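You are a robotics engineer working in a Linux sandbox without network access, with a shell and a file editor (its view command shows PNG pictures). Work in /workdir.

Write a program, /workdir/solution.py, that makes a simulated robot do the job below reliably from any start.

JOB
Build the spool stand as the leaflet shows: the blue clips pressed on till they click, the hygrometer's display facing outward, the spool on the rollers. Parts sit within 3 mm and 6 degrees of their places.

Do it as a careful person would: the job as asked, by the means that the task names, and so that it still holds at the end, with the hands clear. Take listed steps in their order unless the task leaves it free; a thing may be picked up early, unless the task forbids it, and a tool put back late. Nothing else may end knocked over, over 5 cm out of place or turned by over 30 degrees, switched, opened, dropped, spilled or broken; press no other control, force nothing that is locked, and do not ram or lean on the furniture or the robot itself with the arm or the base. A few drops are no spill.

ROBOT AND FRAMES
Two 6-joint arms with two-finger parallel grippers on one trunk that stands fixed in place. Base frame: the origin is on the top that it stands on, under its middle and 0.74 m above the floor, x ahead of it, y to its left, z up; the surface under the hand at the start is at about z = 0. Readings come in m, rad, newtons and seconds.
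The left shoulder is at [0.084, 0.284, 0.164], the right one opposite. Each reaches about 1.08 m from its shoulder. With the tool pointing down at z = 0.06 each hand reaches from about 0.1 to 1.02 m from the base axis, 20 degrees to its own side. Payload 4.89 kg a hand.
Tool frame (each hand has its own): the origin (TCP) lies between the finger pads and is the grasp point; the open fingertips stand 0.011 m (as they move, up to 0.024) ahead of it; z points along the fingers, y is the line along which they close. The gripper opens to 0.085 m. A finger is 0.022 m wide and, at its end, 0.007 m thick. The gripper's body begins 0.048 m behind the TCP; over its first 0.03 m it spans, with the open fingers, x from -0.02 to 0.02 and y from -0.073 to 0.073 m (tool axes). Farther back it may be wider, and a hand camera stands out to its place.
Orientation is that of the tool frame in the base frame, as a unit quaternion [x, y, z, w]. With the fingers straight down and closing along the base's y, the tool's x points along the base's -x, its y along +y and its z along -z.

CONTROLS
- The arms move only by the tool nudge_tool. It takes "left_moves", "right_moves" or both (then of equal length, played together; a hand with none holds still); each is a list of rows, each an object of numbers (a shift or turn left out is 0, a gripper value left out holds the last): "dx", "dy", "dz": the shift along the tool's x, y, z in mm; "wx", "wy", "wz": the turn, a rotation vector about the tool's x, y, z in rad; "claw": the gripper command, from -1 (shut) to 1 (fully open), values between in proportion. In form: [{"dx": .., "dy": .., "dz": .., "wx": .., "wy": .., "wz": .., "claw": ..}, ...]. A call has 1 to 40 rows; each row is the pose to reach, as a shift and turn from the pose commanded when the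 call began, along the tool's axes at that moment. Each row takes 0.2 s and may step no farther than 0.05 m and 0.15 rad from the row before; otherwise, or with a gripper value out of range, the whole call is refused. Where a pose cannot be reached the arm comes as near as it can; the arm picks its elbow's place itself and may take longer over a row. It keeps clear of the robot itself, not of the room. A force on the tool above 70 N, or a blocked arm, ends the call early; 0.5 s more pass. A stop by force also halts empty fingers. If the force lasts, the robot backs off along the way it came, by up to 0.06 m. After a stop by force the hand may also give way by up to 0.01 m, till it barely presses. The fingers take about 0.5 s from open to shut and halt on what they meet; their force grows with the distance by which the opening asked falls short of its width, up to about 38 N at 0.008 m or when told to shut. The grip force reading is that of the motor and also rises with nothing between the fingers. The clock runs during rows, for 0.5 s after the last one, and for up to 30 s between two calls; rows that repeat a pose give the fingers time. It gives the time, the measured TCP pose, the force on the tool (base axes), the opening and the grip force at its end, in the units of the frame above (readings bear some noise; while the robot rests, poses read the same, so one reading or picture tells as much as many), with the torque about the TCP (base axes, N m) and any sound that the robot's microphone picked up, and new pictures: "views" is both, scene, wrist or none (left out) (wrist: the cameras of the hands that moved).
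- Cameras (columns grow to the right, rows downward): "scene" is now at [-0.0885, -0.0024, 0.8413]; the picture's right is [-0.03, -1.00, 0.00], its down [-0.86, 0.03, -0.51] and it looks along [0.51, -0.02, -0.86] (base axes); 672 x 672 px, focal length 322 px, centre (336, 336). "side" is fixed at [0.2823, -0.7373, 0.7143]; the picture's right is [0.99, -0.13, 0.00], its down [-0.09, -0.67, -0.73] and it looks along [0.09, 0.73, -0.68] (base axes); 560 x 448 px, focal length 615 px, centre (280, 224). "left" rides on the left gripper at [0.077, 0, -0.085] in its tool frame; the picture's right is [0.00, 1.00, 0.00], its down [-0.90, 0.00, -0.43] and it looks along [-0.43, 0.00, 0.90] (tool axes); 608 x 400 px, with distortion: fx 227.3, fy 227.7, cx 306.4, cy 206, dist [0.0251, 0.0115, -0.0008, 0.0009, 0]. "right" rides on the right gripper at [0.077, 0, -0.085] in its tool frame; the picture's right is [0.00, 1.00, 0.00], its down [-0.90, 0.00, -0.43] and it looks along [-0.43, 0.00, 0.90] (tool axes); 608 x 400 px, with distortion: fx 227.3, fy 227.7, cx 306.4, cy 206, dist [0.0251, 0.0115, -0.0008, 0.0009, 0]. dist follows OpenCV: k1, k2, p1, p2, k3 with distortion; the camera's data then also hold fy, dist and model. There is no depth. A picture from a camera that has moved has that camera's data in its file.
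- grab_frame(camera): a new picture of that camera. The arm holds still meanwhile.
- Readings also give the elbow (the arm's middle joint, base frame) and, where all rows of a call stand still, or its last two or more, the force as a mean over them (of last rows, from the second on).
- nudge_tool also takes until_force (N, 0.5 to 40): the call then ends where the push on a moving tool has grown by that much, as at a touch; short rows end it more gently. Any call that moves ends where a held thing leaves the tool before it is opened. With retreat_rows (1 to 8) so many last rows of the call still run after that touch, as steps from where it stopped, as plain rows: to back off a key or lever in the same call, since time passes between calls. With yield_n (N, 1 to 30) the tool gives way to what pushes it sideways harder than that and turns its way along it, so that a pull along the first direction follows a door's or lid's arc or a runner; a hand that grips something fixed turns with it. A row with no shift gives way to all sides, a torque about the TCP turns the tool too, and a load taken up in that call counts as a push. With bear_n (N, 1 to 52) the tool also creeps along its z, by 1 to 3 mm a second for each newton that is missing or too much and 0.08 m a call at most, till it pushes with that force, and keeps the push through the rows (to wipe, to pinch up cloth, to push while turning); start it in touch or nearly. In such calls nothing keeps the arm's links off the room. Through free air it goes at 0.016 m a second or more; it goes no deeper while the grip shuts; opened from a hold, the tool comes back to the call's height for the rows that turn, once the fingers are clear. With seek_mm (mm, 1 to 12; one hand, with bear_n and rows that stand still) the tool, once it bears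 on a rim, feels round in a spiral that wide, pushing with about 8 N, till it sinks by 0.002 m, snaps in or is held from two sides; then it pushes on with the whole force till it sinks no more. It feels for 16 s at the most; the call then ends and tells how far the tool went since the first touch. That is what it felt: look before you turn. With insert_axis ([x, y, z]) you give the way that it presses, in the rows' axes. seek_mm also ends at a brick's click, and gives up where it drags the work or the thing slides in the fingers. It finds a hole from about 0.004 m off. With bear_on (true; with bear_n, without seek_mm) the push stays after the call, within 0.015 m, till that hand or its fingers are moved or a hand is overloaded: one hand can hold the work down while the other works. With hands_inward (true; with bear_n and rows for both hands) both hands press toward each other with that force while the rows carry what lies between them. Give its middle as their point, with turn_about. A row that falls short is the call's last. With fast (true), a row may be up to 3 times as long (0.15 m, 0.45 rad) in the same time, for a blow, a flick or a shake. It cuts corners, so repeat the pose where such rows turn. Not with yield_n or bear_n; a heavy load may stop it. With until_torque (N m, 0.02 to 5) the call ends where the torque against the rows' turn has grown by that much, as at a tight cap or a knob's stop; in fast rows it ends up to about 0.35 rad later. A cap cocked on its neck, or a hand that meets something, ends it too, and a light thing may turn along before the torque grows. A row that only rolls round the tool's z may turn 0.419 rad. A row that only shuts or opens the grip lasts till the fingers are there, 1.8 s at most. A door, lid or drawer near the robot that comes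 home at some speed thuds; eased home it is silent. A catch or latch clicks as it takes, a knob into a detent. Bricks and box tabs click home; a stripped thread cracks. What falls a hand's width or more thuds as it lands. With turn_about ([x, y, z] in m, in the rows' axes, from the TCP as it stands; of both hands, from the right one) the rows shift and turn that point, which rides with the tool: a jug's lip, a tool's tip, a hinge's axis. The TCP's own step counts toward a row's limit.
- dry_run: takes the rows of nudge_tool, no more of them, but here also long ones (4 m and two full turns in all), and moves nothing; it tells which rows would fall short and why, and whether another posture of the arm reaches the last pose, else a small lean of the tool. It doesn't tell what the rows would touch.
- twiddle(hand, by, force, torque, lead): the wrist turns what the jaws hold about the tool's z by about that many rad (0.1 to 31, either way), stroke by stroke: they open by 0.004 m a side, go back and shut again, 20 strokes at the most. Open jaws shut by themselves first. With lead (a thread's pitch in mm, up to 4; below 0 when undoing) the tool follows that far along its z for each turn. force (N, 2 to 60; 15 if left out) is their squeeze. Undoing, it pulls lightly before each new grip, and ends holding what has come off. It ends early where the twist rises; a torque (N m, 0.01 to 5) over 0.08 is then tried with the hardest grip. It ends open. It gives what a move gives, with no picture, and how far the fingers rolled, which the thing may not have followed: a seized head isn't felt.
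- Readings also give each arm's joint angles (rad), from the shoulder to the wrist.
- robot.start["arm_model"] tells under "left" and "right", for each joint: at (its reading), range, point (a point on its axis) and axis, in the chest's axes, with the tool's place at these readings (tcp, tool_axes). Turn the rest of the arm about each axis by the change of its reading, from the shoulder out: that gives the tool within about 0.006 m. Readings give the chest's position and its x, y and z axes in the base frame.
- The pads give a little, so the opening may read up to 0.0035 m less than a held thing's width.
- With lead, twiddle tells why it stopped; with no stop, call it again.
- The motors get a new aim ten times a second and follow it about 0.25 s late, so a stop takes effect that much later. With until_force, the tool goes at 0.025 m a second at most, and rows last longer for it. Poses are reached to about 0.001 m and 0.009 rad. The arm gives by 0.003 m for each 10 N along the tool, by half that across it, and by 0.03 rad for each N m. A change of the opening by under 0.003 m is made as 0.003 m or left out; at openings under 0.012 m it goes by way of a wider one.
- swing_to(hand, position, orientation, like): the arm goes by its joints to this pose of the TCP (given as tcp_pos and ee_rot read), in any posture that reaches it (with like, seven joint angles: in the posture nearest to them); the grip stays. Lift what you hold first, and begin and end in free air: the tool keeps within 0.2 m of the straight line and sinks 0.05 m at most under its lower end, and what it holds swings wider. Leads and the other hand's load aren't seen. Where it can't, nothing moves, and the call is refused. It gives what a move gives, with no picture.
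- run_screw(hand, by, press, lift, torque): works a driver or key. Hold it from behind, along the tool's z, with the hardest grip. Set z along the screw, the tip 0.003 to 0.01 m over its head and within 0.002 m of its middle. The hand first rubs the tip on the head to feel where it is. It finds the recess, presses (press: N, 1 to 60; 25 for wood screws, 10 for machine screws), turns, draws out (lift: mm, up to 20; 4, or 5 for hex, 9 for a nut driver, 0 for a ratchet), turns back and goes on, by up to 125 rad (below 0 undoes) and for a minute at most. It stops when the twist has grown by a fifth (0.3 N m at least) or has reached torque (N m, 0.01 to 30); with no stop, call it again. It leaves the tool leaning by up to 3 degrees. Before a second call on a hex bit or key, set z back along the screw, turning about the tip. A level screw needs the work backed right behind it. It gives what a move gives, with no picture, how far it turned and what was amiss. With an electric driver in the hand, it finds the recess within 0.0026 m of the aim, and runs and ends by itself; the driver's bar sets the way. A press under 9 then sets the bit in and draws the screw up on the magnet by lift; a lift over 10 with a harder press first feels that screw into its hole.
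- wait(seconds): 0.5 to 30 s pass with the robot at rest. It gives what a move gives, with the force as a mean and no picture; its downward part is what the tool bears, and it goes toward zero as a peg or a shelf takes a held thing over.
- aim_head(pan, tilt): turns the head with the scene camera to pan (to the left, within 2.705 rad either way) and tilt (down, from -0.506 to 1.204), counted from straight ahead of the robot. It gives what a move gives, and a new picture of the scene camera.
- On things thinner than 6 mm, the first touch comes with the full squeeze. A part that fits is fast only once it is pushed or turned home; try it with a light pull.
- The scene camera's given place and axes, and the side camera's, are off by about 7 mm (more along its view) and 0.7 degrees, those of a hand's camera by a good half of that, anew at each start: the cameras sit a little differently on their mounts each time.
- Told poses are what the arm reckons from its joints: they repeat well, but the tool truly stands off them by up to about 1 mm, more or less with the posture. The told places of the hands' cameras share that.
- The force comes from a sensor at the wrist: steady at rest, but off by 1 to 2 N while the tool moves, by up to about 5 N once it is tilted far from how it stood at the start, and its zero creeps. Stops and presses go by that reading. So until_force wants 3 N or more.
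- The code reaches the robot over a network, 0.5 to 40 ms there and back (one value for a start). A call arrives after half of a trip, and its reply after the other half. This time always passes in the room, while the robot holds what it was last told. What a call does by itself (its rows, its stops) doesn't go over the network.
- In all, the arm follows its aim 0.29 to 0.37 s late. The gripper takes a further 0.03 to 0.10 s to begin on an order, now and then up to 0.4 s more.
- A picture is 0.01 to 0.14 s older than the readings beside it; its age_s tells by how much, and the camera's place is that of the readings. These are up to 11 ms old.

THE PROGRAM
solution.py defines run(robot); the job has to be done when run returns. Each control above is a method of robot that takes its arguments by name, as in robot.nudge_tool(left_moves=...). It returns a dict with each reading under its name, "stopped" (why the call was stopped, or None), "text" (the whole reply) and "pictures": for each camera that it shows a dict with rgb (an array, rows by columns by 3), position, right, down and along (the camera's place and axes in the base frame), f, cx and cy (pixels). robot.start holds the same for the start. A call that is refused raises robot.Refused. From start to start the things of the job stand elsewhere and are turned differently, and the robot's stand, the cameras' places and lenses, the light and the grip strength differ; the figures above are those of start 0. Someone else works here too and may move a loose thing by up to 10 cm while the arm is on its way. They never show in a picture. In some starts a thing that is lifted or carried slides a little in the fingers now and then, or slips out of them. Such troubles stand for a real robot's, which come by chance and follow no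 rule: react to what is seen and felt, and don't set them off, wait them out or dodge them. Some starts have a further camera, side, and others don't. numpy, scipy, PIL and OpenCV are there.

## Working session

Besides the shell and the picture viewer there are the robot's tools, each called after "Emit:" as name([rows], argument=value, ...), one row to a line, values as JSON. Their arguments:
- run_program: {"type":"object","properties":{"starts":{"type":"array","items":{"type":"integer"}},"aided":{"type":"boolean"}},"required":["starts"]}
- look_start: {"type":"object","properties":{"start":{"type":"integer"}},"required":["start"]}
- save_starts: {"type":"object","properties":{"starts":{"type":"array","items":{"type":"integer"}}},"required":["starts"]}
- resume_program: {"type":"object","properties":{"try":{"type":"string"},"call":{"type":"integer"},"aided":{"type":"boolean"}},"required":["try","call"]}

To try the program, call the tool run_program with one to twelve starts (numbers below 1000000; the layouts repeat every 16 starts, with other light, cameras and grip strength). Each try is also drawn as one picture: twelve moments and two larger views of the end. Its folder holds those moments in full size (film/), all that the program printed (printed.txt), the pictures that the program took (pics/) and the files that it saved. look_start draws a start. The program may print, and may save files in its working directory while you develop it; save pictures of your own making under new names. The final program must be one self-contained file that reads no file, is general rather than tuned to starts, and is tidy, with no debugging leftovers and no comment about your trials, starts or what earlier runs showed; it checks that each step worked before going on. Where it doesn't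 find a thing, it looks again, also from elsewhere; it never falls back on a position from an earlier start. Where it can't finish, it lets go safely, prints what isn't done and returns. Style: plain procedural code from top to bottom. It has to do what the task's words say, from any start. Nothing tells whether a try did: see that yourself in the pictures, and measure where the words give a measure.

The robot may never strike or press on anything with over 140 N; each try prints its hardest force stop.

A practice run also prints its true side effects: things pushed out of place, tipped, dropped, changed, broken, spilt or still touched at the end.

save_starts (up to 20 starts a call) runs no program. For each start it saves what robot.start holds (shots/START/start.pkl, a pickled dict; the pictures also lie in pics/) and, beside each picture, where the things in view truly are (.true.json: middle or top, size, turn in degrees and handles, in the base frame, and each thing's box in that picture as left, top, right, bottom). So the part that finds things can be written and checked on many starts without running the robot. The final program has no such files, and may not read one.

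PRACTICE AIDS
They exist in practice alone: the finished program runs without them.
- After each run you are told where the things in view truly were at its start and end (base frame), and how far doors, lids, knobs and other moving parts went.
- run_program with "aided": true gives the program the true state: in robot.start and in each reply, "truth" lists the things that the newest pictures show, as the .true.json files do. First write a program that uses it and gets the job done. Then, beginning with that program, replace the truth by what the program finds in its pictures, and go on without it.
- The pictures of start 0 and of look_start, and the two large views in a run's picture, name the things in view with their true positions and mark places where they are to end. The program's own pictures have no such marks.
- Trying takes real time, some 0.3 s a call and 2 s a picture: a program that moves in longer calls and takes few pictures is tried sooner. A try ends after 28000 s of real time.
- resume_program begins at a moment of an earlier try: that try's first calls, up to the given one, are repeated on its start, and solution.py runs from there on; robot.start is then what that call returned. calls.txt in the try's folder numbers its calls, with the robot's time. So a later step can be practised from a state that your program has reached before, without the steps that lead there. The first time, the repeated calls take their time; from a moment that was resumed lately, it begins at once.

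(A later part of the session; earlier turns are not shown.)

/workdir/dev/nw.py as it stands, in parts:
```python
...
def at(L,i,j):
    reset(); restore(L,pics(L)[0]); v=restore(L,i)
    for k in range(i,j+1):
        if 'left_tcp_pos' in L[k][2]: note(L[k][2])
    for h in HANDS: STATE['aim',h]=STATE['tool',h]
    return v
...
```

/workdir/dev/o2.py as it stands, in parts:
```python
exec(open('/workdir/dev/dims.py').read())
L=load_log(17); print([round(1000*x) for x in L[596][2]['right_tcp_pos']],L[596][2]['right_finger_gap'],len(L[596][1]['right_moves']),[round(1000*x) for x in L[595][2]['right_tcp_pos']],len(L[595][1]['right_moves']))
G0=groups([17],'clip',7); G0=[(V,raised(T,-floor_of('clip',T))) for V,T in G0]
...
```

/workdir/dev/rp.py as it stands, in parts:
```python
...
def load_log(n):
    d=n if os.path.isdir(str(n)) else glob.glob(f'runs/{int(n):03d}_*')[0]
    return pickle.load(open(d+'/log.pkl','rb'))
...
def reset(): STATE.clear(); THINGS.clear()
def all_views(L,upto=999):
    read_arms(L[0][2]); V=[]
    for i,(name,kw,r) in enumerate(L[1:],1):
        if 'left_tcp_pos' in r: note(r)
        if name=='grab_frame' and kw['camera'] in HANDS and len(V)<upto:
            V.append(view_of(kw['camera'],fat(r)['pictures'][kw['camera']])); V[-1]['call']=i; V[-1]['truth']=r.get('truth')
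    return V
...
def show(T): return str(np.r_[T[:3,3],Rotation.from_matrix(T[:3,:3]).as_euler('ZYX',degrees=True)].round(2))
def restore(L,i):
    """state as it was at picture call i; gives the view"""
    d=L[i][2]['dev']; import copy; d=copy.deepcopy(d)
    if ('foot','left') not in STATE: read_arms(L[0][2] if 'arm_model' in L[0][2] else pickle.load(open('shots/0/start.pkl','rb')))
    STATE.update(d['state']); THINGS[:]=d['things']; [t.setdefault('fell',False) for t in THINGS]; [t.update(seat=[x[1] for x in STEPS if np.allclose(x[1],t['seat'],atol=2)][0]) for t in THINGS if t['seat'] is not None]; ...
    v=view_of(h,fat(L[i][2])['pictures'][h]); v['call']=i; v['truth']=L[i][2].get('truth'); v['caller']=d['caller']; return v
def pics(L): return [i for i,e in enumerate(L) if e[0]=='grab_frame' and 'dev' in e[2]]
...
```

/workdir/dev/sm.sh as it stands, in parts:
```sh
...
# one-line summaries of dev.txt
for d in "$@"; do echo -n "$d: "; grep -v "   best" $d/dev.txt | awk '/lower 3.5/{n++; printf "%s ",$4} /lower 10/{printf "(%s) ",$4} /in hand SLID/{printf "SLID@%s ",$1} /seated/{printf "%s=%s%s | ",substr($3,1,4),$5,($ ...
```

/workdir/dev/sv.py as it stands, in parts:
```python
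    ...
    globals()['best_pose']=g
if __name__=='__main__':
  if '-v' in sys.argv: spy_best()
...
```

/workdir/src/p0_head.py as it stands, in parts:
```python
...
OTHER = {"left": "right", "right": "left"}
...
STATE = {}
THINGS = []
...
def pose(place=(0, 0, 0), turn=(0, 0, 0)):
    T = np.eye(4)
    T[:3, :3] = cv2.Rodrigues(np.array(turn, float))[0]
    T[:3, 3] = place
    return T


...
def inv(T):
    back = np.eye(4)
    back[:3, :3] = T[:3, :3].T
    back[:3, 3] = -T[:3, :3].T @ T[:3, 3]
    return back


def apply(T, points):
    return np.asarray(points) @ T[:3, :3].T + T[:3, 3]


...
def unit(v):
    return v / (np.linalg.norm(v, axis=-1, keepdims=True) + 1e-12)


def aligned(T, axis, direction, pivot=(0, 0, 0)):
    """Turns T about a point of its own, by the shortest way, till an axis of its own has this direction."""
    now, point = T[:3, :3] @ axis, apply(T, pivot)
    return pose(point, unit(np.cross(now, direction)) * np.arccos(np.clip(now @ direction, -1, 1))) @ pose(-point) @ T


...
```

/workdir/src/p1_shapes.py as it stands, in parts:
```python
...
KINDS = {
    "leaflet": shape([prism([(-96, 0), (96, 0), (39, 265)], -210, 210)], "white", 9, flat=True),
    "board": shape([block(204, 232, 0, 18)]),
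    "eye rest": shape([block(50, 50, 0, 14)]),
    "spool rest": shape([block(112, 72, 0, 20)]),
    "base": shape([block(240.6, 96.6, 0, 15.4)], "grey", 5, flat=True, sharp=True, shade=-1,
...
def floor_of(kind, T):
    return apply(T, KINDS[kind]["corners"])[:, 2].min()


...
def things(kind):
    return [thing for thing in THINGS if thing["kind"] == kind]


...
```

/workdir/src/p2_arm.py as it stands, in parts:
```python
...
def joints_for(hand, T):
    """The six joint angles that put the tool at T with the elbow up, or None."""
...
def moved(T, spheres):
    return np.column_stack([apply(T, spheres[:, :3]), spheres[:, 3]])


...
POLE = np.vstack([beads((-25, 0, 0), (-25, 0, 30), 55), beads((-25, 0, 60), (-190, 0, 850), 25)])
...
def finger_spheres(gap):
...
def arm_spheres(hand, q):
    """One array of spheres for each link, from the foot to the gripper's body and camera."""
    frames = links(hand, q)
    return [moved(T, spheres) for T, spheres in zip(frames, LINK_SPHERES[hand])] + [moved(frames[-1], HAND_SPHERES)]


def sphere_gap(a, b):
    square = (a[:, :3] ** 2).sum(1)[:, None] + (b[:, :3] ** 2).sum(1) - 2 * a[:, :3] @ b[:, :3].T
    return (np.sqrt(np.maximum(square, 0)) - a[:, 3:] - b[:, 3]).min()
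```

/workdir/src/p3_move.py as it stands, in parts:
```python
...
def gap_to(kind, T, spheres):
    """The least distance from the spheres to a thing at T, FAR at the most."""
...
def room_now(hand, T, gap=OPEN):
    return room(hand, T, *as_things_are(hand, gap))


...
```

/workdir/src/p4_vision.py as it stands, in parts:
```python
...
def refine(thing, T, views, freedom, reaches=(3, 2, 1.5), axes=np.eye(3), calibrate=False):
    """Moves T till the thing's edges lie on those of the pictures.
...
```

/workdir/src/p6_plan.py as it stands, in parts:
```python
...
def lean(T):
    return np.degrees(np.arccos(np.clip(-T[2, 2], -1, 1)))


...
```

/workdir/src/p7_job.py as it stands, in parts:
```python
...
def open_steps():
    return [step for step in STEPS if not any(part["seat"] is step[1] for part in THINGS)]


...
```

View /workdir/pics/a.png

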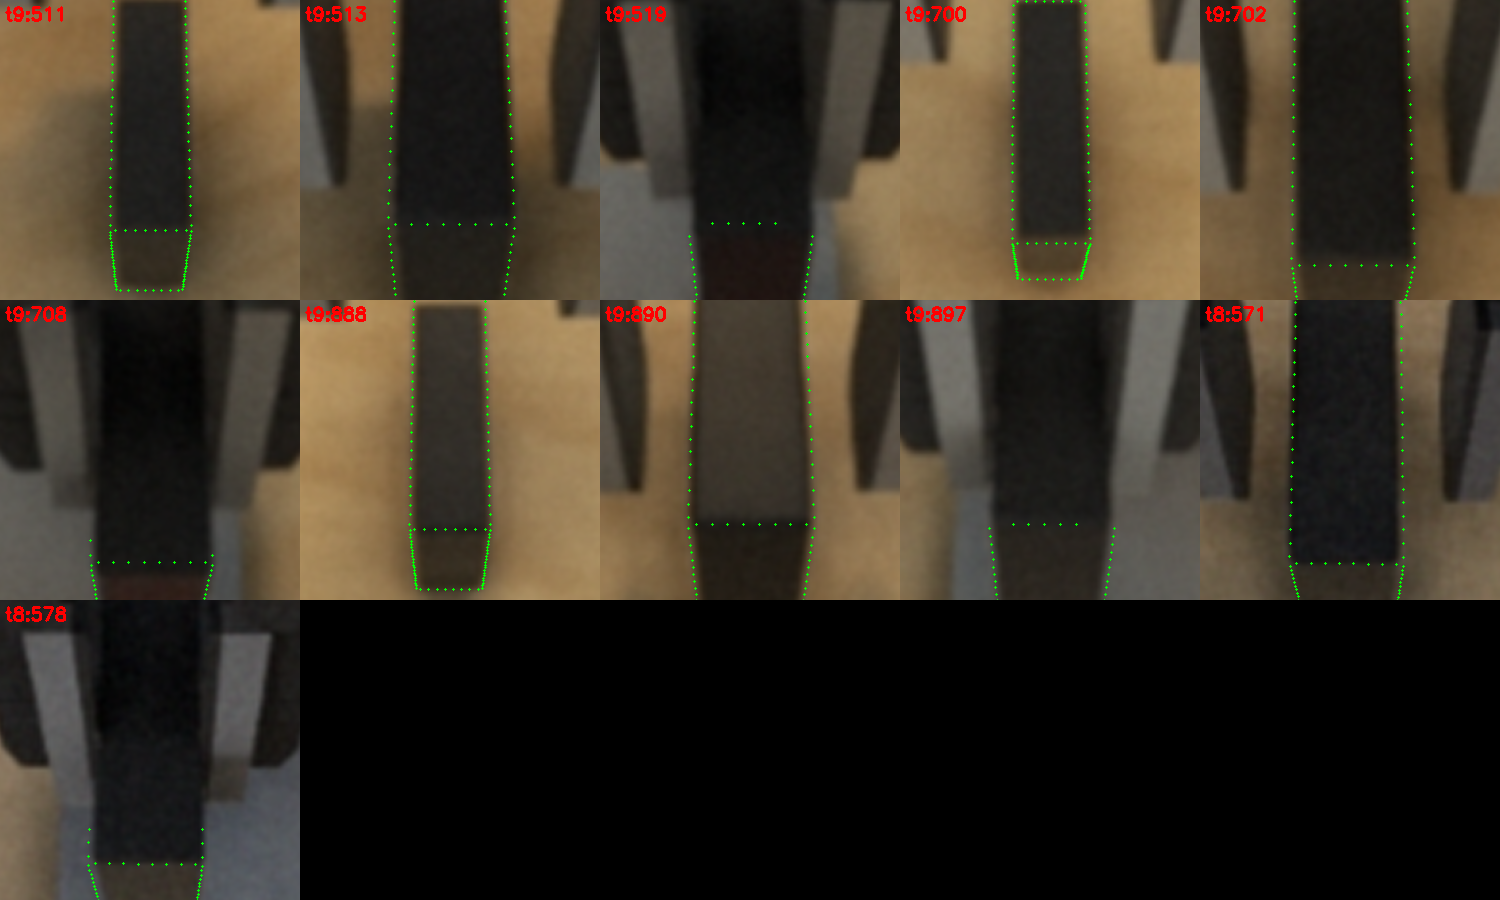

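```bash
cd /workdir; cat > dev/sl.py <<'E'
exec(open('/workdir/dev/rp.py').read())
N={'clip':'clip','frame':'frame','roller':'roller','pod':'pod','hygrometer':'hygrom','eye':'filament eye','spool':'sample spool'}
for r in sys.argv[1:]:
    L=load_log(r); P=pics(L); out=[]
    for a,b in zip(P,P[1:]):
        da,db=L[a][2]['dev'],L[b][2]['dev']; h=L[a][1]['camera']
        if da['caller']!='pick' or db['caller']=='pick': continue
        if L[a+1][0]!='nudge_tool': continue
        Ta=da['state']['tool',h]; ld=db['state']['load',h]
        ta=min(L[a][2]['truth'],key=lambda t:np.linalg.norm(1000*np.array(t['centre'])-Ta[:3,3])+100*(not any(n in t['name'] for n in N.values())))
        if ld is None:
            for k in range(a+1,b):
                if L[k][0]=='nudge_tool' and L[k][2][h+'_finger_gap']<0.004:
                    out.append(f"DROP {ta['name'][-6:]}@{k} t+{L[k][2]['time_s']-L[a+1][2]['time_s']:.1f} rows {len(L[k][1][h+'_moves'])} at {(1000*np.array(L[k][2][h+'_tcp_pos'])).round()}"); break
            continue
        Tb=db['state']['tool',h]; tb=[t for t in L[b][2]['truth'] if t['name']==ta['name']]
        if not tb: continue
        tb=min(tb,key=lambda t:np.linalg.norm(1000*np.array(t['centre'])-Tb[:3,3]))
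        d=apply(inv(Tb),1000*np.array(tb['centre']))-apply(inv(Ta),1000*np.array(ta['centre']))
        if np.linalg.norm(d)>1.9: out.append(f"{ta['name'][-6:]}@{b} {d.round(1)} tilt {ta['tilt']}>{tb['tilt']} lean {lean(Ta):.0f}>{lean(Tb):.0f}")
    print(r,'; '.join(out))
E
python3 dev/sl.py runs/016_start0 runs/018_* runs/019_* runs/020_*
```

```text
runs/016_start0  frame@123 [ 0.1 -0.  10.3] tilt 0>0 lean 0>0
runs/018_start0 roller@279 [ 1.4 -1.   1. ] tilt 90>90 lean 10>10; e clip@322 [ 2.  -0.1 -0.9] tilt 90>2 lean 38>52
runs/018_start3 e clip@296 [1.8 0.1 0.8] tilt 90>1 lean 30>60; e clip@466 [ 0.9  2.3 -0.1] tilt 90>0 lean 45>45
runs/019_start1 
runs/019_start2  frame@102 [1.9 0.7 0.4] tilt 0>0 lean 0>0
runs/019_start4  frame@102 [-0.2 -2.8  0. ] tilt 0>0 lean 0>0; roller@144 [-2.3  0.6 -0.3] tilt 90>90 lean 0>0; roller@165 [-1.8  0.4  0.7] tilt 90>90 lean 0>0; e clip@187 [2.1 0.2 0.8] tilt 90>1 lean 30>60; e clip@220 [1.6 1.1 1.8] tilt 90>0 lean 38>52; e clip@255 [1.9 0.2 1.2] tilt 90>0 lean 38>53; e clip@315 [-1.9 -0.2 -2.4] tilt 90>1 lean 38>52
runs/019_start5 roller@179 [-1.5 -1.1  0.7] tilt 90>90 lean 0>0; e clip@243 [ 0.6 -1.8  1.4] tilt 90>1 lean 38>52; ometer@509 [1.4 1.7 0.4] tilt 0>91 lean 32>59; ometer@535 [0.3 1.4 1.3] tilt 90>128 lean 38>1
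runs/020_start10 e clip@206 [0.4 1.4 1.7] tilt 90>1 lean 38>52
runs/020_start11 e clip@256 [-1.4  0.3  1.9] tilt 90>1 lean 38>52; e clip@300 [ 0.6 -0.1  2.1] tilt 90>88 lean 10>10; e clip@321 [1.9 0.4 0.9] tilt 90>1 lean 38>52
runs/020_start6  frame@153 [0.6 0.  3.2] tilt 0>0 lean 0>0; DROP e clip@268 t+7.2 rows 39 at [551. 266. 312.]; e clip@336 [ 1.7 -1.  -0.8] tilt 90>1 lean 38>52; e clip@370 [-0.8 -1.4 -1.1] tilt 90>1 lean 38>52
runs/020_start7 e clip@273 [-1.   1.7 -0.4] tilt 90>0 lean 30>60; nt pod@386 [-1.9  0.4  0.2] tilt 0>0 lean 10>10
runs/020_start8 DROP e clip@373 t+1.6 rows 7 at [126. 239.  90.]; DROP e clip@412 t+4.4 rows 15 at [336. 180. 159.]; e clip@454 [-1.2 -1.2  1.2] tilt 90>2 lean 52>38; e clip@493 [-0.6  0.1  2.8] tilt 90>89 lean 0>0; ometer@615 [-0.2 -0.3  6.8] tilt 0>1 lean 0>0
runs/020_start9  frame@133 [-0.9  0.5  3.5] tilt 0>0 lean 0>0; e clip@256 [ 1.9 -0.6  0.7] tilt 90>90 lean 0>0; DROP e clip@281 t+7.9 rows 9 at [408. -77. 154.]; DROP e clip@414 t+3.4 rows 17 at [243. 392. 158.]; e clip@459 [0.7 1.  2.4] tilt 90>0 lean 60>30; ometer@519 [ 0.5 -2.3 -0.1] tilt 0>0 lean 0>0;  spool@1052 [ 1.  -0.2  2.9] tilt 90>90 lean 0>0
```

```bash
cd /workdir; cat > dev/acc.py <<'E'
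exec(open('/workdir/dev/rp.py').read())
import warnings,copy; warnings.simplefilter('ignore')
def cases(runs):
  for r in runs:
    L=load_log(r); P=pics(L); C=[L[i][2]['dev']['caller'] for i in P]; txt=open(r+'/dev.txt').read().split('\n')
    lows=[(int(t.split()[0]),t.split()[3]) for t in txt if ' lower 3.5' in t]
    for k in range(4,len(P)-1):
        if C[k-2:k+1]!=['pick','pick','insert']: continue
        e=k
        while C[e+1]=='insert': e+=1
        ok=[i for i,hh in lows if P[k]<i<P[e+1] and hh!='None' and float(hh)<4.2]
        if not ok or any('SLID' in t and P[k]<=int(t.split()[0])<P[e+1] for t in txt if t): continue
        reset(); restore(L,P[0]); h=L[P[k]][1]['camera']
        ins=[restore(L,i) for i in P[k-4:k-2] if L[i][1]['camera']==h and L[i][2]['dev']['caller']=='look_at']
        above=restore(L,P[k]); S_above=(copy.copy(STATE),list(THINGS)); kind=STATE['load',h]['part']['kind']; idx=[t is STATE['load',h]['part'] for t in THINGS].index(True)
        name,seat,entry=open_steps()[0]
        grasp=restore(L,P[k-1]); hover=restore(L,P[k-2]); S_pick=(copy.copy(STATE),list(THINGS))
        def tool(i): return pose(1000*np.array(L[i][2][h+'_tcp_pos'])+STATE['offset',h],Rotation.from_quat(L[i][2][h+'_ee_rot']).as_rotvec())
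        yield dict(run=r[-7:],call=P[k],kind=kind,h=h,ins=ins,hover=hover,grasp=grasp,above=above,S_pick=S_pick,S_above=S_above,idx=idx,seat=seat,closed=tool(P[k-1]+1),done=tool(ok[0]),n=len([1 for i,_ in lows if P[k]<i<=ok[0]]))
def use(S): STATE.clear(); STATE.update(S[0]); THINGS[:]=S[1]
def residual(c,pick_fit,load_fit,base_fit):
    use(c['S_pick']); part=THINGS[c['idx']]; T=pick_fit(part,c); kind=c['kind']; h=c['h']
    held=inv(c['closed'])@T; use(c['S_above']); part=THINGS[c['idx']]; old=STATE['load',h]['held']
    g=min(KINDS[kind]['grips'],key=lambda g:-abs(old[1,:3]@g[0])); held=aligned(held,g[0],Y*np.sign(held[1,:3]@g[0]),g[2]); held=pose(-Y*apply(held,g[2]))@held
    tool=STATE['tool',h]; held=inv(tool)@load_fit(part,tool@held,c,tool[:3,:3]); B=base_fit(things('base')[0],c)
    d=(c['done']@held)[:3,3]-(B@c['seat'])[:3,3]; x=unit(c['done'][:3,0]*[1,1,0]); y=np.cross(Z,x)
    return np.array([d@x,d@y,d[2]])
R4=(3,2,1.5,1.5)
def pick0(part,c,z=None):
    f=(2,2,z or (0.05 if floor_of(part['kind'],part['pose'])<0.5 else 0.7),.01,.01,2); T=refine(part,part['pose'],c['ins']+[c['hover']],f,R4); return refine(part,T,[c['hover'],c['grasp']],f,R4)
def pickz(part,c): return pick0(part,c,1)
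def pick_all(part,c,z=None):
    f=(2,2,z or (0.05 if floor_of(part['kind'],part['pose'])<0.5 else 0.7),.01,.01,2); return refine(part,part['pose'],c['ins']+[c['hover'],c['grasp']],f,R4)
def pick_allz(part,c): return pick_all(part,c,1)
def pick_hov(part,c):
    f=(2,2,(0.05 if floor_of(part['kind'],part['pose'])<0.5 else 0.7),.01,.01,2); return refine(part,part['pose'],c['ins']+[c['hover']],f,R4)
def load0(part,T,c,ax): return refine(part,T,[c['above']],(.6,.4,.6,.2,.5,.2),(3,3,2,1.5),ax)
def loadn(part,T,c,ax): return T
def base0(b,c): return refine(b,b['pose'],[c['above']],(1,1,.01,.01,.01,.5),R4)
def basez(b,c): return refine(b,b['pose'],[c['above']],(1,1,1,.01,.01,.5),R4)
def basen(b,c): return b['pose']
if __name__=='__main__':
    M=[m.split(',') for m in sys.argv[1].split(':')]; out={}
    for c in cases(sys.argv[2:]):
        if c['kind'] in('roller','spool'): continue
        out.setdefault(c['kind'],[]).append([residual(c,*[globals()[f] for f in m]) for m in M])
    pickle.dump(out,open('/tmp/acc.pkl','wb'))
    for j,m in enumerate(M):
        print(','.join(m).ljust(24),' | '.join(f"{k[:4]}{len(v)} x{np.mean(np.array(v)[:,j,0]):+.2f}~{np.std(np.array(v)[:,j,0]):.2f} y{np.sqrt(np.mean(np.array(v)[:,j,1]**2)):.2f} z{np.mean(np.array(v)[:,j,2]):+.1f}~{np.std(np.array(v)[:,j,2]):.1f}" for k,v in out.items()))
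E
time python3 dev/acc.py pick0,load0,base0:pick0,loadn,base0:pickz,load0,basez:pickz,loadn,basez:pick0,load0,basez:pick_all,load0,base0:pick_allz,load0,basez:pick_hov,load0,base0:pick_hov,loadn,base0:pick0,load0,basen runs/019_* runs/020_*
```

```text
pick0,load0,base0        fram20 x-0.03~0.30 y0.34 z+0.4~1.0 | clip40 x+0.07~0.34 y0.32 z+1.6~0.6 | pod10 x-0.04~0.20 y0.27 z-0.1~0.2 | hygr8 x-0.30~0.41 y0.18 z-0.0~0.2 | eye9 x-0.13~0.36 y0.41 z+0.1~0.4
pick0,loadn,base0        fram20 x+0.12~0.65 y0.57 z+0.3~1.1 | clip40 x+0.12~0.40 y0.36 z+2.0~0.9 | pod10 x-0.02~0.37 y0.35 z+0.1~0.2 | hygr8 x-0.27~0.45 y0.25 z+0.1~0.3 | eye9 x-0.06~0.57 y0.58 z+0.0~0.3
pickz,load0,basez        fram20 x-0.06~0.29 y0.32 z+0.7~1.1 | clip40 x-0.06~0.54 y0.36 z+1.7~0.5 | pod10 x-0.51~0.38 y0.29 z-0.8~0.6 | hygr8 x-0.72~0.82 y0.17 z-0.6~0.5 | eye9 x-0.00~0.34 y0.42 z+0.5~0.4
pickz,loadn,basez        fram20 x+0.11~0.63 y0.52 z+0.6~1.1 | clip40 x-0.06~0.54 y0.39 z+2.0~0.8 | pod10 x-0.55~0.55 y0.38 z-0.8~0.5 | hygr8 x-0.63~0.88 y0.28 z-0.5~0.6 | eye9 x+0.07~0.50 y0.58 z+0.4~0.4
pick0,load0,basez        fram20 x-0.07~0.30 y0.32 z+0.7~1.0 | clip40 x-0.13~0.56 y0.36 z+1.4~0.6 | pod10 x-0.09~0.33 y0.29 z-0.1~0.5 | hygr8 x-0.25~0.51 y0.19 z+0.1~0.2 | eye9 x-0.04~0.35 y0.42 z+0.4~0.3
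pick_all,load0,base0     fram20 x-0.00~0.36 y0.35 z+0.4~0.9 | clip40 x+0.03~0.35 y0.32 z+1.6~0.5 | pod10 x+0.07~0.23 y0.27 z-0.0~0.3 | hygr8 x-0.17~0.53 y0.20 z-0.1~0.1 | eye9 x-0.03~0.37 y0.41 z+0.1~0.4
pick_allz,load0,basez    fram20 x-0.04~0.35 y0.32 z+0.6~1.0 | clip40 x-0.07~0.55 y0.36 z+1.6~0.5 | pod10 x-0.11~0.38 y0.29 z-0.3~0.6 | hygr8 x-0.20~0.74 y0.21 z+0.0~0.6 | eye9 x+0.08~0.39 y0.42 z+0.5~0.4
pick_hov,load0,base0     fram20 x+0.00~0.36 y0.35 z+0.3~0.9 | clip40 x+0.02~0.35 y0.32 z+1.6~0.5 | pod10 x+0.10~0.24 y0.27 z-0.0~0.3 | hygr8 x-0.10~0.48 y0.20 z-0.0~0.1 | eye9 x-0.02~0.39 y0.41 z+0.1~0.4
pick_hov,loadn,base0     fram20 x+0.26~0.76 y0.57 z+0.2~1.0 | clip40 x+0.12~0.40 y0.36 z+1.8~0.8 | pod10 x+0.33~0.51 y0.35 z+0.1~0.2 | hygr8 x+0.02~0.53 y0.25 z+0.0~0.1 | eye9 x+0.18~0.56 y0.58 z-0.1~0.3
pick0,load0,basen        fram20 x-0.06~0.26 y0.44 z+0.4~1.0 | clip40 x+0.26~0.78 y0.45 z+1.6~0.6 | pod10 x-0.52~0.56 y0.72 z-0.1~0.2 | hygr8 x-0.39~0.55 y0.25 z-0.0~0.2 | eye9 x-0.32~0.35 y0.35 z+0.1~0.4
real	1m7.610s
user	1m8.723s
sys	0m0.395s
```

```bash
cd /workdir; grep -v "   best\|lower" runs/020_start6/dev.txt | awk '$1>385 && $1<470' | cut -c1-125;  grep -v "   best\|lower" runs/020_start9/dev.txt | awk '$1>910 && $1<1005' | cut -c1-125; grep -v "   best\|lower" runs/020_start11/dev.txt | awk '$1>270 && $1<300' | cut -c1-125; python3 - <<'E'
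exec(open('/workdir/dev/rp.py').read())
import collections
for r,a,b in (('020_start6',392,420),('020_start9',913,995)):
    L=load_log('runs/'+r); c=collections.Counter()
    for i in range(a,b):
        if L[i][0]=='dry_run': c[L[i][2]['text'][:330].replace('\n',' ')]+=1
    for t,n in c.most_common(3): print(n,t)
L=load_log('runs/020_start11')
for i in range(282,285): print(L[i][0],L[i][2].get('stopped'),L[i][2].get('left_tcp_pos'),L[i][2].get('right_tcp_pos'))
E
```

```text
393 inspect pod [ 166.9 -306.9   -0.    90.8    0.     0. ] err [-0.1 -0.9 -0. ] y91.0 t0
393 plan pod ('left', 0, 21, 52, 20)
419 TROUBLE there is no way to the pod 0.88
425 inspect pod [ 167.  -306.9   -0.   -89.2   -0.    -0. ] err [-0.  -0.9 -0. ] y91.0 t0
425 plan pod ('left', 0, 21, 52, 20)
451 TROUBLE there is no way to the pod 0.88
457 inspect pod [ 166.8 -306.9   -0.   -89.    -0.    -0. ] err [-0.2 -0.9 -0. ] y91.0 t0
457 plan pod ('right', 0, 26, 52, 30)
461   refit pod [ 166.9 -306.8   -0.   -89.2   -0.    -0. ] 0.67 err [-0.1 -0.8 -0. ] y91.0 t0
463   refit pod [ 166.8 -306.3   -0.   -89.2    0.    -0. ] 0.7 err [-0.2 -0.3 -0. ] y91.0 t0
465   picked gap 52.1
468   in hand  [-0.5 -0.  -0.2] [ 0.  -0.1 -0. ] 0.92 err [ 0.3 -0.2  0.2] y1.0 t0
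468   refit base [ 390.1  -82.9    0.  -178.7    0.     0. ] 0.76 err [ 0.1 -0.9 -0.3] y-179.0 t0
913 inspect eye [ 230.  -381.3    5.1 -145.2    0.     0. ] err [-0.  -0.3 -0.9] y-54.0 t0
913 plan eye ('right', 0, 9, 12, 10)
994 TROUBLE there is no way to the eye 0.83
1000 inspect eye [ 229.9 -381.2    5.6 -144.4    0.     0. ] err [-0.1 -0.2 -0.4] y-54.0 t0
1000 plan eye ('left', 1, 12, 20, 0)
279 inspect clip [ 623.2  171.9    5.8 -102.5    0.    90. ] err [ 0.7 -0.6 -0.2] y-103.0 t90
279 plan clip None
279 detour ('left', 0, 27, 18.5, '[ 381.8   18.2    5.8 -135.     0.    90. ]')
282   refit clip [ 623.2  171.8    5.8 -102.7    0.    90. ] 0.92 err [ 0.6 -0.6 -0.2] y-103.0 t90
283 TROUBLE the fingers met something on the way to the clip 0.92
290 inspect clip [ 623.1  172.     5.8 -102.5   -0.    90. ] err [ 0.6 -0.4 -0.2] y-103.0 t90
290 plan clip None
290 detour ('left', 0, 29, 18.5, '[ 381.8   18.2    5.8 -135.     0.    90. ]')
293   refit clip [ 623.2  171.9    5.8 -102.3    0.    90. ] 0.92 err [ 0.6 -0.6 -0.2] y-103.0 t90
295   refit clip [ 623.2  171.5    5.8 -102.4    0.    90. ] 0.9 err [ 0.7 -0.9 -0.2] y-103.0 t90
297   picked gap 18.8
1 every row is in reach
1 left hand would fall short: row 23 (row 23: the arm would meet the other arm; short by 0.062 m and 0.087 rad; no clear posture reaches the last pose from here; it does with the tool turned by [-0.175, -0.175, 0.07] rad about the base axes)
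1 left hand would fall short: row 22, 23 (row 22: the arm would meet the other arm; short by 0.006 m and 0.017 rad; no clear posture reaches the last pose from here; it does with the tool turned by [-0.175, -0.175, 0.07] rad about the base axes)
6 right hand would fall short: row 28 (row 28: the arm would meet the robot's body; short by 0.025 m and 0.0 rad; no clear posture reaches the last pose from here; it does with the tool turned by [-0.209, -0.14, 0.052] rad about the base axes)
4 right hand would fall short: row 25 (row 25: the arm would meet the robot's body; short by 0.025 m and 0.0 rad; no clear posture reaches the last pose from here; it does with the tool turned by [-0.209, -0.14, 0.052] rad about the base axes)
4 right hand would fall short: row 20 (row 20: the arm would meet the robot's body; short by 0.025 m and 0.0 rad; no clear posture reaches the last pose from here; it does with the tool turned by [-0.209, -0.14, 0.052] rad about the base axes)
grab_frame None None None
nudge_tool stopped in row 11 (left hand): the force on the tool changed by as much as was asked; the commanded pose now lies on the row's line, as far along as the tool got [0.6202, 0.1701, 0.0528] [0.2498, -0.7605, 0.3288]
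nudge_tool None [0.6199, 0.1703, 0.098] [0.2498, -0.7604, 0.3288]
```

```bash
cd /workdir; cat > dev/t1.py <<'E'
__name__='x'; exec(open('/workdir/dev/nw.py').read())
NM='shoulder upper fore wrist flange body'.split()
def last_pose(L,i,h):
    row=L[i][1][h+'_moves'][-1]; return STATE['aim',h]@pose([row[k] for k in('dx','dy','dz')],[row[k] for k in('wx','wy','wz')])
for r,p,i,h in (('020_start6',393,397,'left'),('020_start9',913,916,'right')):
    L=load_log('runs/'+r)
    while L[i][0]!='dry_run' or 'short' not in L[i][2]['text']: i+=1
    at(L,p,i); T=last_pose(L,i,h); q=joints_for(h,T); S=arm_spheres(h,q)+[moved(T,finger_spheres(66))]; O=arm_spheres(OTHER[h],STATE['joints',OTHER[h]])
    print(L[i][2]['text'][:130]); print(show(T),q,room_now(h,T,66))
    for nm,sp in zip(NM+['fingers'],S):
        print(' ',nm,'pole',round(sphere_gap(sp,POLE)),'own',[round(sphere_gap(sp,o)) for o in S[:3]],'other',[round(sphere_gap(sp,o)) for o in O[:3]])
L=load_log('runs/020_start11'); at(L,282,283); h='left'; T=STATE['tool',h]; print(show(T),L[283][2]['left_force'],L[282-1][2]['left_force'],len(L[283][1]['left_moves']))
S=arm_spheres(h,STATE['joints',h])+[moved(T,finger_spheres(STATE['gap',h]))]; lf=things('leaflet')[0]; print(show(lf['pose']))
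for nm,sp in zip(NM+['fingers'],S): print(nm,round(gap_to('leaflet',lf['pose'],sp)),round((sp[:,0]+sp[:,3]).max()),end='; ')
E
python3 dev/t1.py
```

```text
left hand would fall short: row 22, 23 (row 22: the arm would meet the other arm; short by 0.006 m and 0.017 rad; no clear posture
[ 164.45 -301.56   98.51   90.61   19.84  179.98] [ 1.2   0.55  1.65  2.53  1.45 -0.34] [34.76 78.37 10.07]
  shoulder pole 276 own [-144, -102, 310] other [668, 661, 679]
  upper pole 112 own [-102, -124, -99] other [555, 333, 351]
  fore pole 198 own [310, -99, -88] other [208, 137, 266]
  wrist pole 147 own [421, 272, -40] other [155, 59, 207]
  flange pole 255 own [549, 336, 25] other [65, 26, 177]
  body pole 213 own [517, 423, 64] other [29, 27, 269]
  fingers pole 259 own [587, 492, 148] other [30, 41, 344]
right hand would fall short: row 9, 10 (row 9: the arm would meet the robot's body; short by 0.008 m and 0.0 rad; no clear posture
[ 232.33 -379.73  127.24   34.74    9.92  179.95] [-0.37 -0.83  2.59  1.66  1.71  2.18] [40.   99.9   5.94]
  shoulder pole 220 own [-144, -102, 105] other [554, 532, 597]
  upper pole 95 own [-102, -124, -99] other [559, 403, 423]
  fore pole 256 own [105, -99, -88] other [683, 559, 580]
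  wrist pole 320 own [114, 90, -40] other [636, 510, 556]
  flange pole 416 own [92, 100, 25] other [665, 552, 623]
  body pole 393 own [53, 63, 57] other [633, 603, 667]
  fingers pole 353 own [22, 30, 124] other [644, 613, 683]
[620.28 170.5   52.12  77.43  10.11 179.87] [0.9, -0.4, 1.5] [0.4, 0.4, 1.7] 17
[645.15 -77.58   0.    -0.27   0.     0.  ]
shoulder 40 132; upper 40 311; fore 40 590; wrist 40 641; flange 22 672; body 12 674; fingers 13 689; 
```

```bash
cd /workdir && wc -l src/p*.py && cat src/p0_head.py src/p1_shapes.py
```

```text
   98 src/p0_head.py
  191 src/p1_shapes.py
  129 src/p2_arm.py
  195 src/p3_move.py
  395 src/p4_vision.py
  183 src/p5_look.py
  107 src/p6_plan.py
  293 src/p7_job.py
 1591 total
"""Builds the spool stand of the leaflet: frames, rollers, clips, pod, hygrometer, eye, spool.

Lengths are in mm. A pose is a 4 x 4 matrix in the robot's base frame. Each part's own frame
has z up and x along the stand base, as the part sits in the finished stand.
"""
import itertools

import cv2
import numpy as np
from scipy.spatial.transform import Rotation

HANDS = ("left", "right")
SIDE = {"left": 1, "right": -1}
OTHER = {"left": "right", "right": "left"}
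GOOD_FIT, SURE_FIT = 0.5, 0.7
MOST_TROUBLES = 20
X, Y, Z = np.eye(3)
STATE = {}
THINGS = []


class Trouble(Exception):
    """A step cannot go on as planned."""


def require(condition, problem):
    if not condition:
        raise Trouble(problem)


# ---------------------------------------------------------------- poses

def pose(place=(0, 0, 0), turn=(0, 0, 0)):
    T = np.eye(4)
    T[:3, :3] = cv2.Rodrigues(np.array(turn, float))[0]
    T[:3, 3] = place
    return T


def spin(axis, degrees):
    return pose(turn=np.radians(degrees) * np.asarray(axis))


def spin_about(point, axis, degrees):
    return pose(point) @ spin(axis, degrees) @ pose(-np.asarray(point))


DOWN = spin(Y, 180)


def from_axes(place, y, z):
    T = pose(place)
    T[:3, :3] = np.column_stack([np.cross(y, z), y, z])
    return T


def inv(T):
    back = np.eye(4)
    back[:3, :3] = T[:3, :3].T
    back[:3, 3] = -T[:3, :3].T @ T[:3, 3]
    return back


def apply(T, points):
    return np.asarray(points) @ T[:3, :3].T + T[:3, 3]


def rotvec(T):
    return Rotation.from_matrix(T[:3, :3]).as_rotvec()


def raised(T, height):
    return pose(Z * height) @ T


def unit(v):
    return v / (np.linalg.norm(v, axis=-1, keepdims=True) + 1e-12)


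def aligned(T, axis, direction, pivot=(0, 0, 0)):
    """Turns T about a point of its own, by the shortest way, till an axis of its own has this direction."""
    now, point = T[:3, :3] @ axis, apply(T, pivot)
    return pose(point, unit(np.cross(now, direction)) * np.arccos(np.clip(now @ direction, -1, 1))) @ pose(-point) @ T


def between(A, B, share):
    step = inv(A) @ B
    return A @ pose(step[:3, 3] * share, rotvec(step) * share)


def distance(A, B):
    return np.linalg.norm(A[:3, 3] - B[:3, 3])


def angle(A, B):
    return np.degrees(np.linalg.norm(rotvec(inv(A) @ B)))


# ---------------------------------------------------------------- shapes

def prism(outline, y0, y1):
    """A convex piece: an outline in x and z, drawn out from y0 to y1."""
    ring = np.insert(np.array(outline, float), 1, 0, axis=1)
    sides = unit(np.cross(np.roll(ring, -1, axis=0) - ring, Y))
    sides *= np.sign(sides[0] @ (ring[0] - ring.mean(0)))
    planes = np.vstack([np.column_stack([sides, -np.sum(sides * ring, 1)]), [0, -1, 0, y0], [0, 1, 0, -y1]])
    corners = np.vstack([ring + y0 * Y, ring + y1 * Y])
    return {"corners": corners, "planes": planes, "low": corners.min(0), "high": corners.max(0)}


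def block(length, width, z0, z1, x=0, y=0):
    return prism([(x - length / 2, z0), (x + length / 2, z0), (x + length / 2, z1), (x - length / 2, z1)], y - width / 2, y + width / 2)


def arc(radius, count, z=0, sweep=360):
    turns = np.radians(np.linspace(0, sweep, count, endpoint=sweep < 360))
    return list(zip(radius * np.cos(turns), z + radius * np.sin(turns)))


def depth_in(piece, points):
    """The points' signed distances from each face of a piece; all are negative inside it."""
    return points @ piece["planes"][:, :3].T + piece["planes"][:, 3]


def within(pieces, points):
    return np.any([depth_in(piece, points).max(1) < 0 for piece in pieces], axis=0)


def edge_samples(a, b, first, second, step):
    """Rows of point, direction and the normals of the two faces that meet in the edge from a to b."""
    count = max(1, int(np.linalg.norm(b - a) / step))
    return [[a + (b - a) * (i + 0.5) / count, unit(b - a), first, second] for i in range(count)]


def outer_edges(pieces, step):
    rows = []
    for piece in pieces:
        near, far = np.split(piece["corners"], 2)
        sides = piece["planes"][:-2, :3]
        for i in range(len(near)):
            rows += edge_samples(near[i - 1], near[i], sides[i - 1], -Y, step)
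            rows += edge_samples(far[i - 1], far[i], sides[i - 1], Y, step)
            rows += edge_samples(near[i], far[i], sides[i - 1], sides[i], step)
    rows = np.array(rows)
    point, _, first, second = rows.transpose(1, 0, 2)
    seam = within(pieces, point + 0.2 * first - 0.05 * second) | within(pieces, point + 0.2 * second - 0.05 * first)
    return rows[~seam]


def face_samples(pieces, low, high):
    """Rows of point and normal, spread over the outer faces."""
    points = np.random.default_rng(0).uniform(low, high, (500, 3))
    rows = []
    for piece in pieces:
        depth = depth_in(piece, points)
        normal = piece["planes"][depth.argmax(1), :3]
        spots = points - normal * depth.max(1)[:, None]
        rows.append(np.stack([spots, normal], 1)[(depth.max(1) < 0) & ~within(pieces, spots + 0.2 * normal)])
    return np.vstack(rows)


def shape(pieces, colour=None, grain=2.5, panels=(), ups=(Z,), grips=(), **more):
    """Describes a kind of thing.

    grain is the step in which it is searched for. A panel (middle and two half sides) is a patch that stands
    out from its face: a lighter or darker shade, or a display. ups are its axes that may point up at rest. A grip is a closing axis, the width across
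    it, the point that the pads should cover and a cost.
    """
    corners = np.vstack([piece["corners"] for piece in pieces])
    low, high = corners.min(0), corners.max(0)
    edges, faces, patches = [outer_edges(pieces, grain * 0.7)], face_samples(pieces, low, high), []
    for middle, u, v in np.array(panels, float):
        normal = unit(np.cross(u, v))
        loop = [middle + u + v, middle - u + v, middle - u - v, middle + u - v]
        edges += [edge_samples(loop[i - 1], loop[i], normal, normal, 2) for i in range(4) if more.get("sharp")]
        patches += [[middle + a * u + b * v, normal] for a in np.linspace(-0.85, 0.85, 7) for b in np.linspace(-0.85, 0.85, 7)]
        if more.get("display"):
            faces = faces[np.any(abs(faces[:, 0] - middle) > abs(u + v) + 0.5, axis=1)]
    return dict(pieces=pieces, colour=colour, grain=grain, ups=ups, grips=grips, corners=corners, low=low, high=high,
                middle=(low + high) / 2, radius=np.linalg.norm(high - low) / 2, edges=np.vstack(edges),
                faces=faces, patches=np.array(patches), **more)


def frame_pieces():
    lobes = ([(58, 38.5), (58, 49), (53, 54), (47.2, 54), (47.2, 38.5)],
             [(47.2, 38.5), (47.2, 48), (44.2, 44.7), (44.2, 38.5)],
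             [(32.8, 38.5), (32.8, 48), (35.8, 44.7), (35.8, 38.5)],
             [(16, 38.5), (27, 54), (32.8, 54), (32.8, 38.5)])
    return [block(116, 8, 0, 38.5)] + [prism([(s * x, z) for x, z in lobe], -4, 4) for lobe in lobes for s in (1, -1)]


def turned_pieces(count, *steps):
    """Discs along y, given as radius, start and end, with their mirror images."""
    spans = {(radius, *sorted((s * a, s * b))) for radius, a, b in steps for s in (1, -1)}
    return [prism(arc(radius, count), a, b) for radius, a, b in sorted(spans)]


POCKETS = [(0, 34, 116.5, 8.5), (0, -34, 116.5, 8.5), (-96, 0, 28.5, 52.5), (91, -30, 48.5, 14.5), (96, 24, 12.5, 20.5)]
ALL_UPS = (Z, Y, X, -Z, -Y, -X)
KINDS = {
    "leaflet": shape([prism([(-96, 0), (96, 0), (39, 265)], -210, 210)], "white", 9, flat=True),
    "board": shape([block(204, 232, 0, 18)]),
    "eye rest": shape([block(50, 50, 0, 14)]),
    "spool rest": shape([block(112, 72, 0, 20)]),
    "base": shape([block(240.6, 96.6, 0, 15.4)], "grey", 5, flat=True, sharp=True, shade=-1,
                  panels=[((x, y, 15.4), (a / 2, 0, 0), (0, b / 2, 0)) for x, y, a, b in POCKETS],
                  hollows=[block(a, b, 6, 99, x, y) for x, y, a, b in POCKETS]),
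    "frame": shape(frame_pieces(), "orange", ups=ALL_UPS, stands=6, grips=[(Y, 8, (0, 0, 27), 0), (Z, 38.5, (0, 0, 19.25), 20)]),
    "roller": shape(turned_pieces(24, (10.25, -25, 25), (12, 25, 29), (3.6, 29, 37.4)), "white", round=True, stands=14,
                    grips=[(X, 20.5, (0, 0, 0), 0)]),
    "clip": shape([block(21.8, 11.5, 0, 11.8), block(13.8, 7, -6.6, 0)], "blue", 1.5, ups=(Y, Z, X, -Z, -Y, -X),
                  grips=[(X, 22, (0, 0, 6), 0), (Y, 11.5, (0, 0, 6), 3), (Z, 18.5, (0, 0, 2.6), 8)]),
    "pod": shape([block(28, 52, 0, 44)], "green", 3, ups=ALL_UPS, shade=1,
                 panels=[((s * 14, 0, 26.5), (0, s * 22, 0), (0, 0, 13.5)) for s in (1, -1)]
                 + [((0, s * 26, 26.5), (-s * 9.5, 0, 0), (0, 0, 13.5)) for s in (1, -1)],
                 grips=[(X, 28, (0, 0, 28), 0), (Y, 52, (0, 0, 28), 3), (Z, 44, (0, 0, 22), 3)]),
    "hygrometer": shape([block(48, 14, 0, 38)], "black", ups=ALL_UPS, sharp=True, display=True,
                        panels=[((0, -7, 23.7), (19.6, 0, 0), (0, 0, 10.3))],
                        grips=[(Y, 14, (0, 0, 26), 0), (X, 48, (0, 0, 26), 3), (Z, 38, (0, 0, 19), 3)]),
    "eye": shape([prism([(-10, 0), (10, 0)] + arc(10, 11, 58, 180), -6, 6)], "yellow", ups=(Z, Y, X, -Y, -X), stands=6,
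                 grips=[(X, 20, (0, 0, 44), 0), (Y, 12, (0, 0, 44), 6)]),
    "spool": shape(turned_pieces(40, (58, -19, 19), (70, 19, 22)), "spool", 6, round=True, stands=14,
                   grips=[(Y, 44, (0, 0, 48), 0)]),
}

# The leaflet's steps: a kind of part, its place on the base, and how far above that place it begins to enter.
STEPS = ([("frame", pose((0, y, 6)), 10) for y in (34, -34)]
         + [("roller", pose((x, 0, 48)), 22) for x in (40, -40)]
         + [("clip", pose((x, y, 60)), 6.6) for y in (34, -34) for x in (40, -40)]
         + [("pod", pose((-96, 0, 6)), 10), ("hygrometer", pose((91, -30, 6)), 10),
            ("eye", pose((96, 24, 6)) @ spin(Z, 90), 10), ("spool", pose((0, 0, 116.8)), 10)])


def middle_of(kind, T):
    return apply(T, KINDS[kind]["middle"])


def floor_of(kind, T):
    return apply(T, KINDS[kind]["corners"])[:, 2].min()


def up_of(T):
    return max(ALL_UPS, key=lambda axis: T[2, :3] @ axis)


def resting(kind, up, yaw, spot, floor=0):
    T = spin(Z, yaw) @ (DOWN if up[2] < 0 else aligned(np.eye(4), up, Z))
    return pose((*(spot[:2] - middle_of(kind, T)[:2]), floor - floor_of(kind, T))) @ T


def twins(kind, T):
    """The poses in which the part is the same as at T."""
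    return [T] if kind == "hygrometer" else [T, T @ spin(Z, 180)]


def top_up(kind, T):
    """Rolls a round part's frame about its axis till its z is highest."""
    return T @ pose(turn=np.arctan2(T[2, 0], T[2, 2]) * Y) if KINDS[kind].get("round") else T


def add_thing(kind, T=None):
    THINGS.append({"kind": kind, "pose": T, "seat": None, "tried": [], "fell": False})
    return THINGS[-1]


def things(kind):
    return [thing for thing in THINGS if thing["kind"] == kind]


def others(*skip):
    """The things whose places are known, but for those given."""
    return [thing for thing in THINGS if thing["pose"] is not None and not any(thing is one for one in skip)]


def loads():
    return [STATE["load", hand]["part"] for hand in HANDS if STATE["load", hand]]


def riders(thing):
    """The parts that are seated on a thing."""
    return [part for part in THINGS if thing["kind"] == "base" and part["seat"] is not None]


def set_pose(thing, T):
    thing["pose"] = T
    for part in riders(thing):
        part["pose"] = None if T is None else T @ part["seat"]
```

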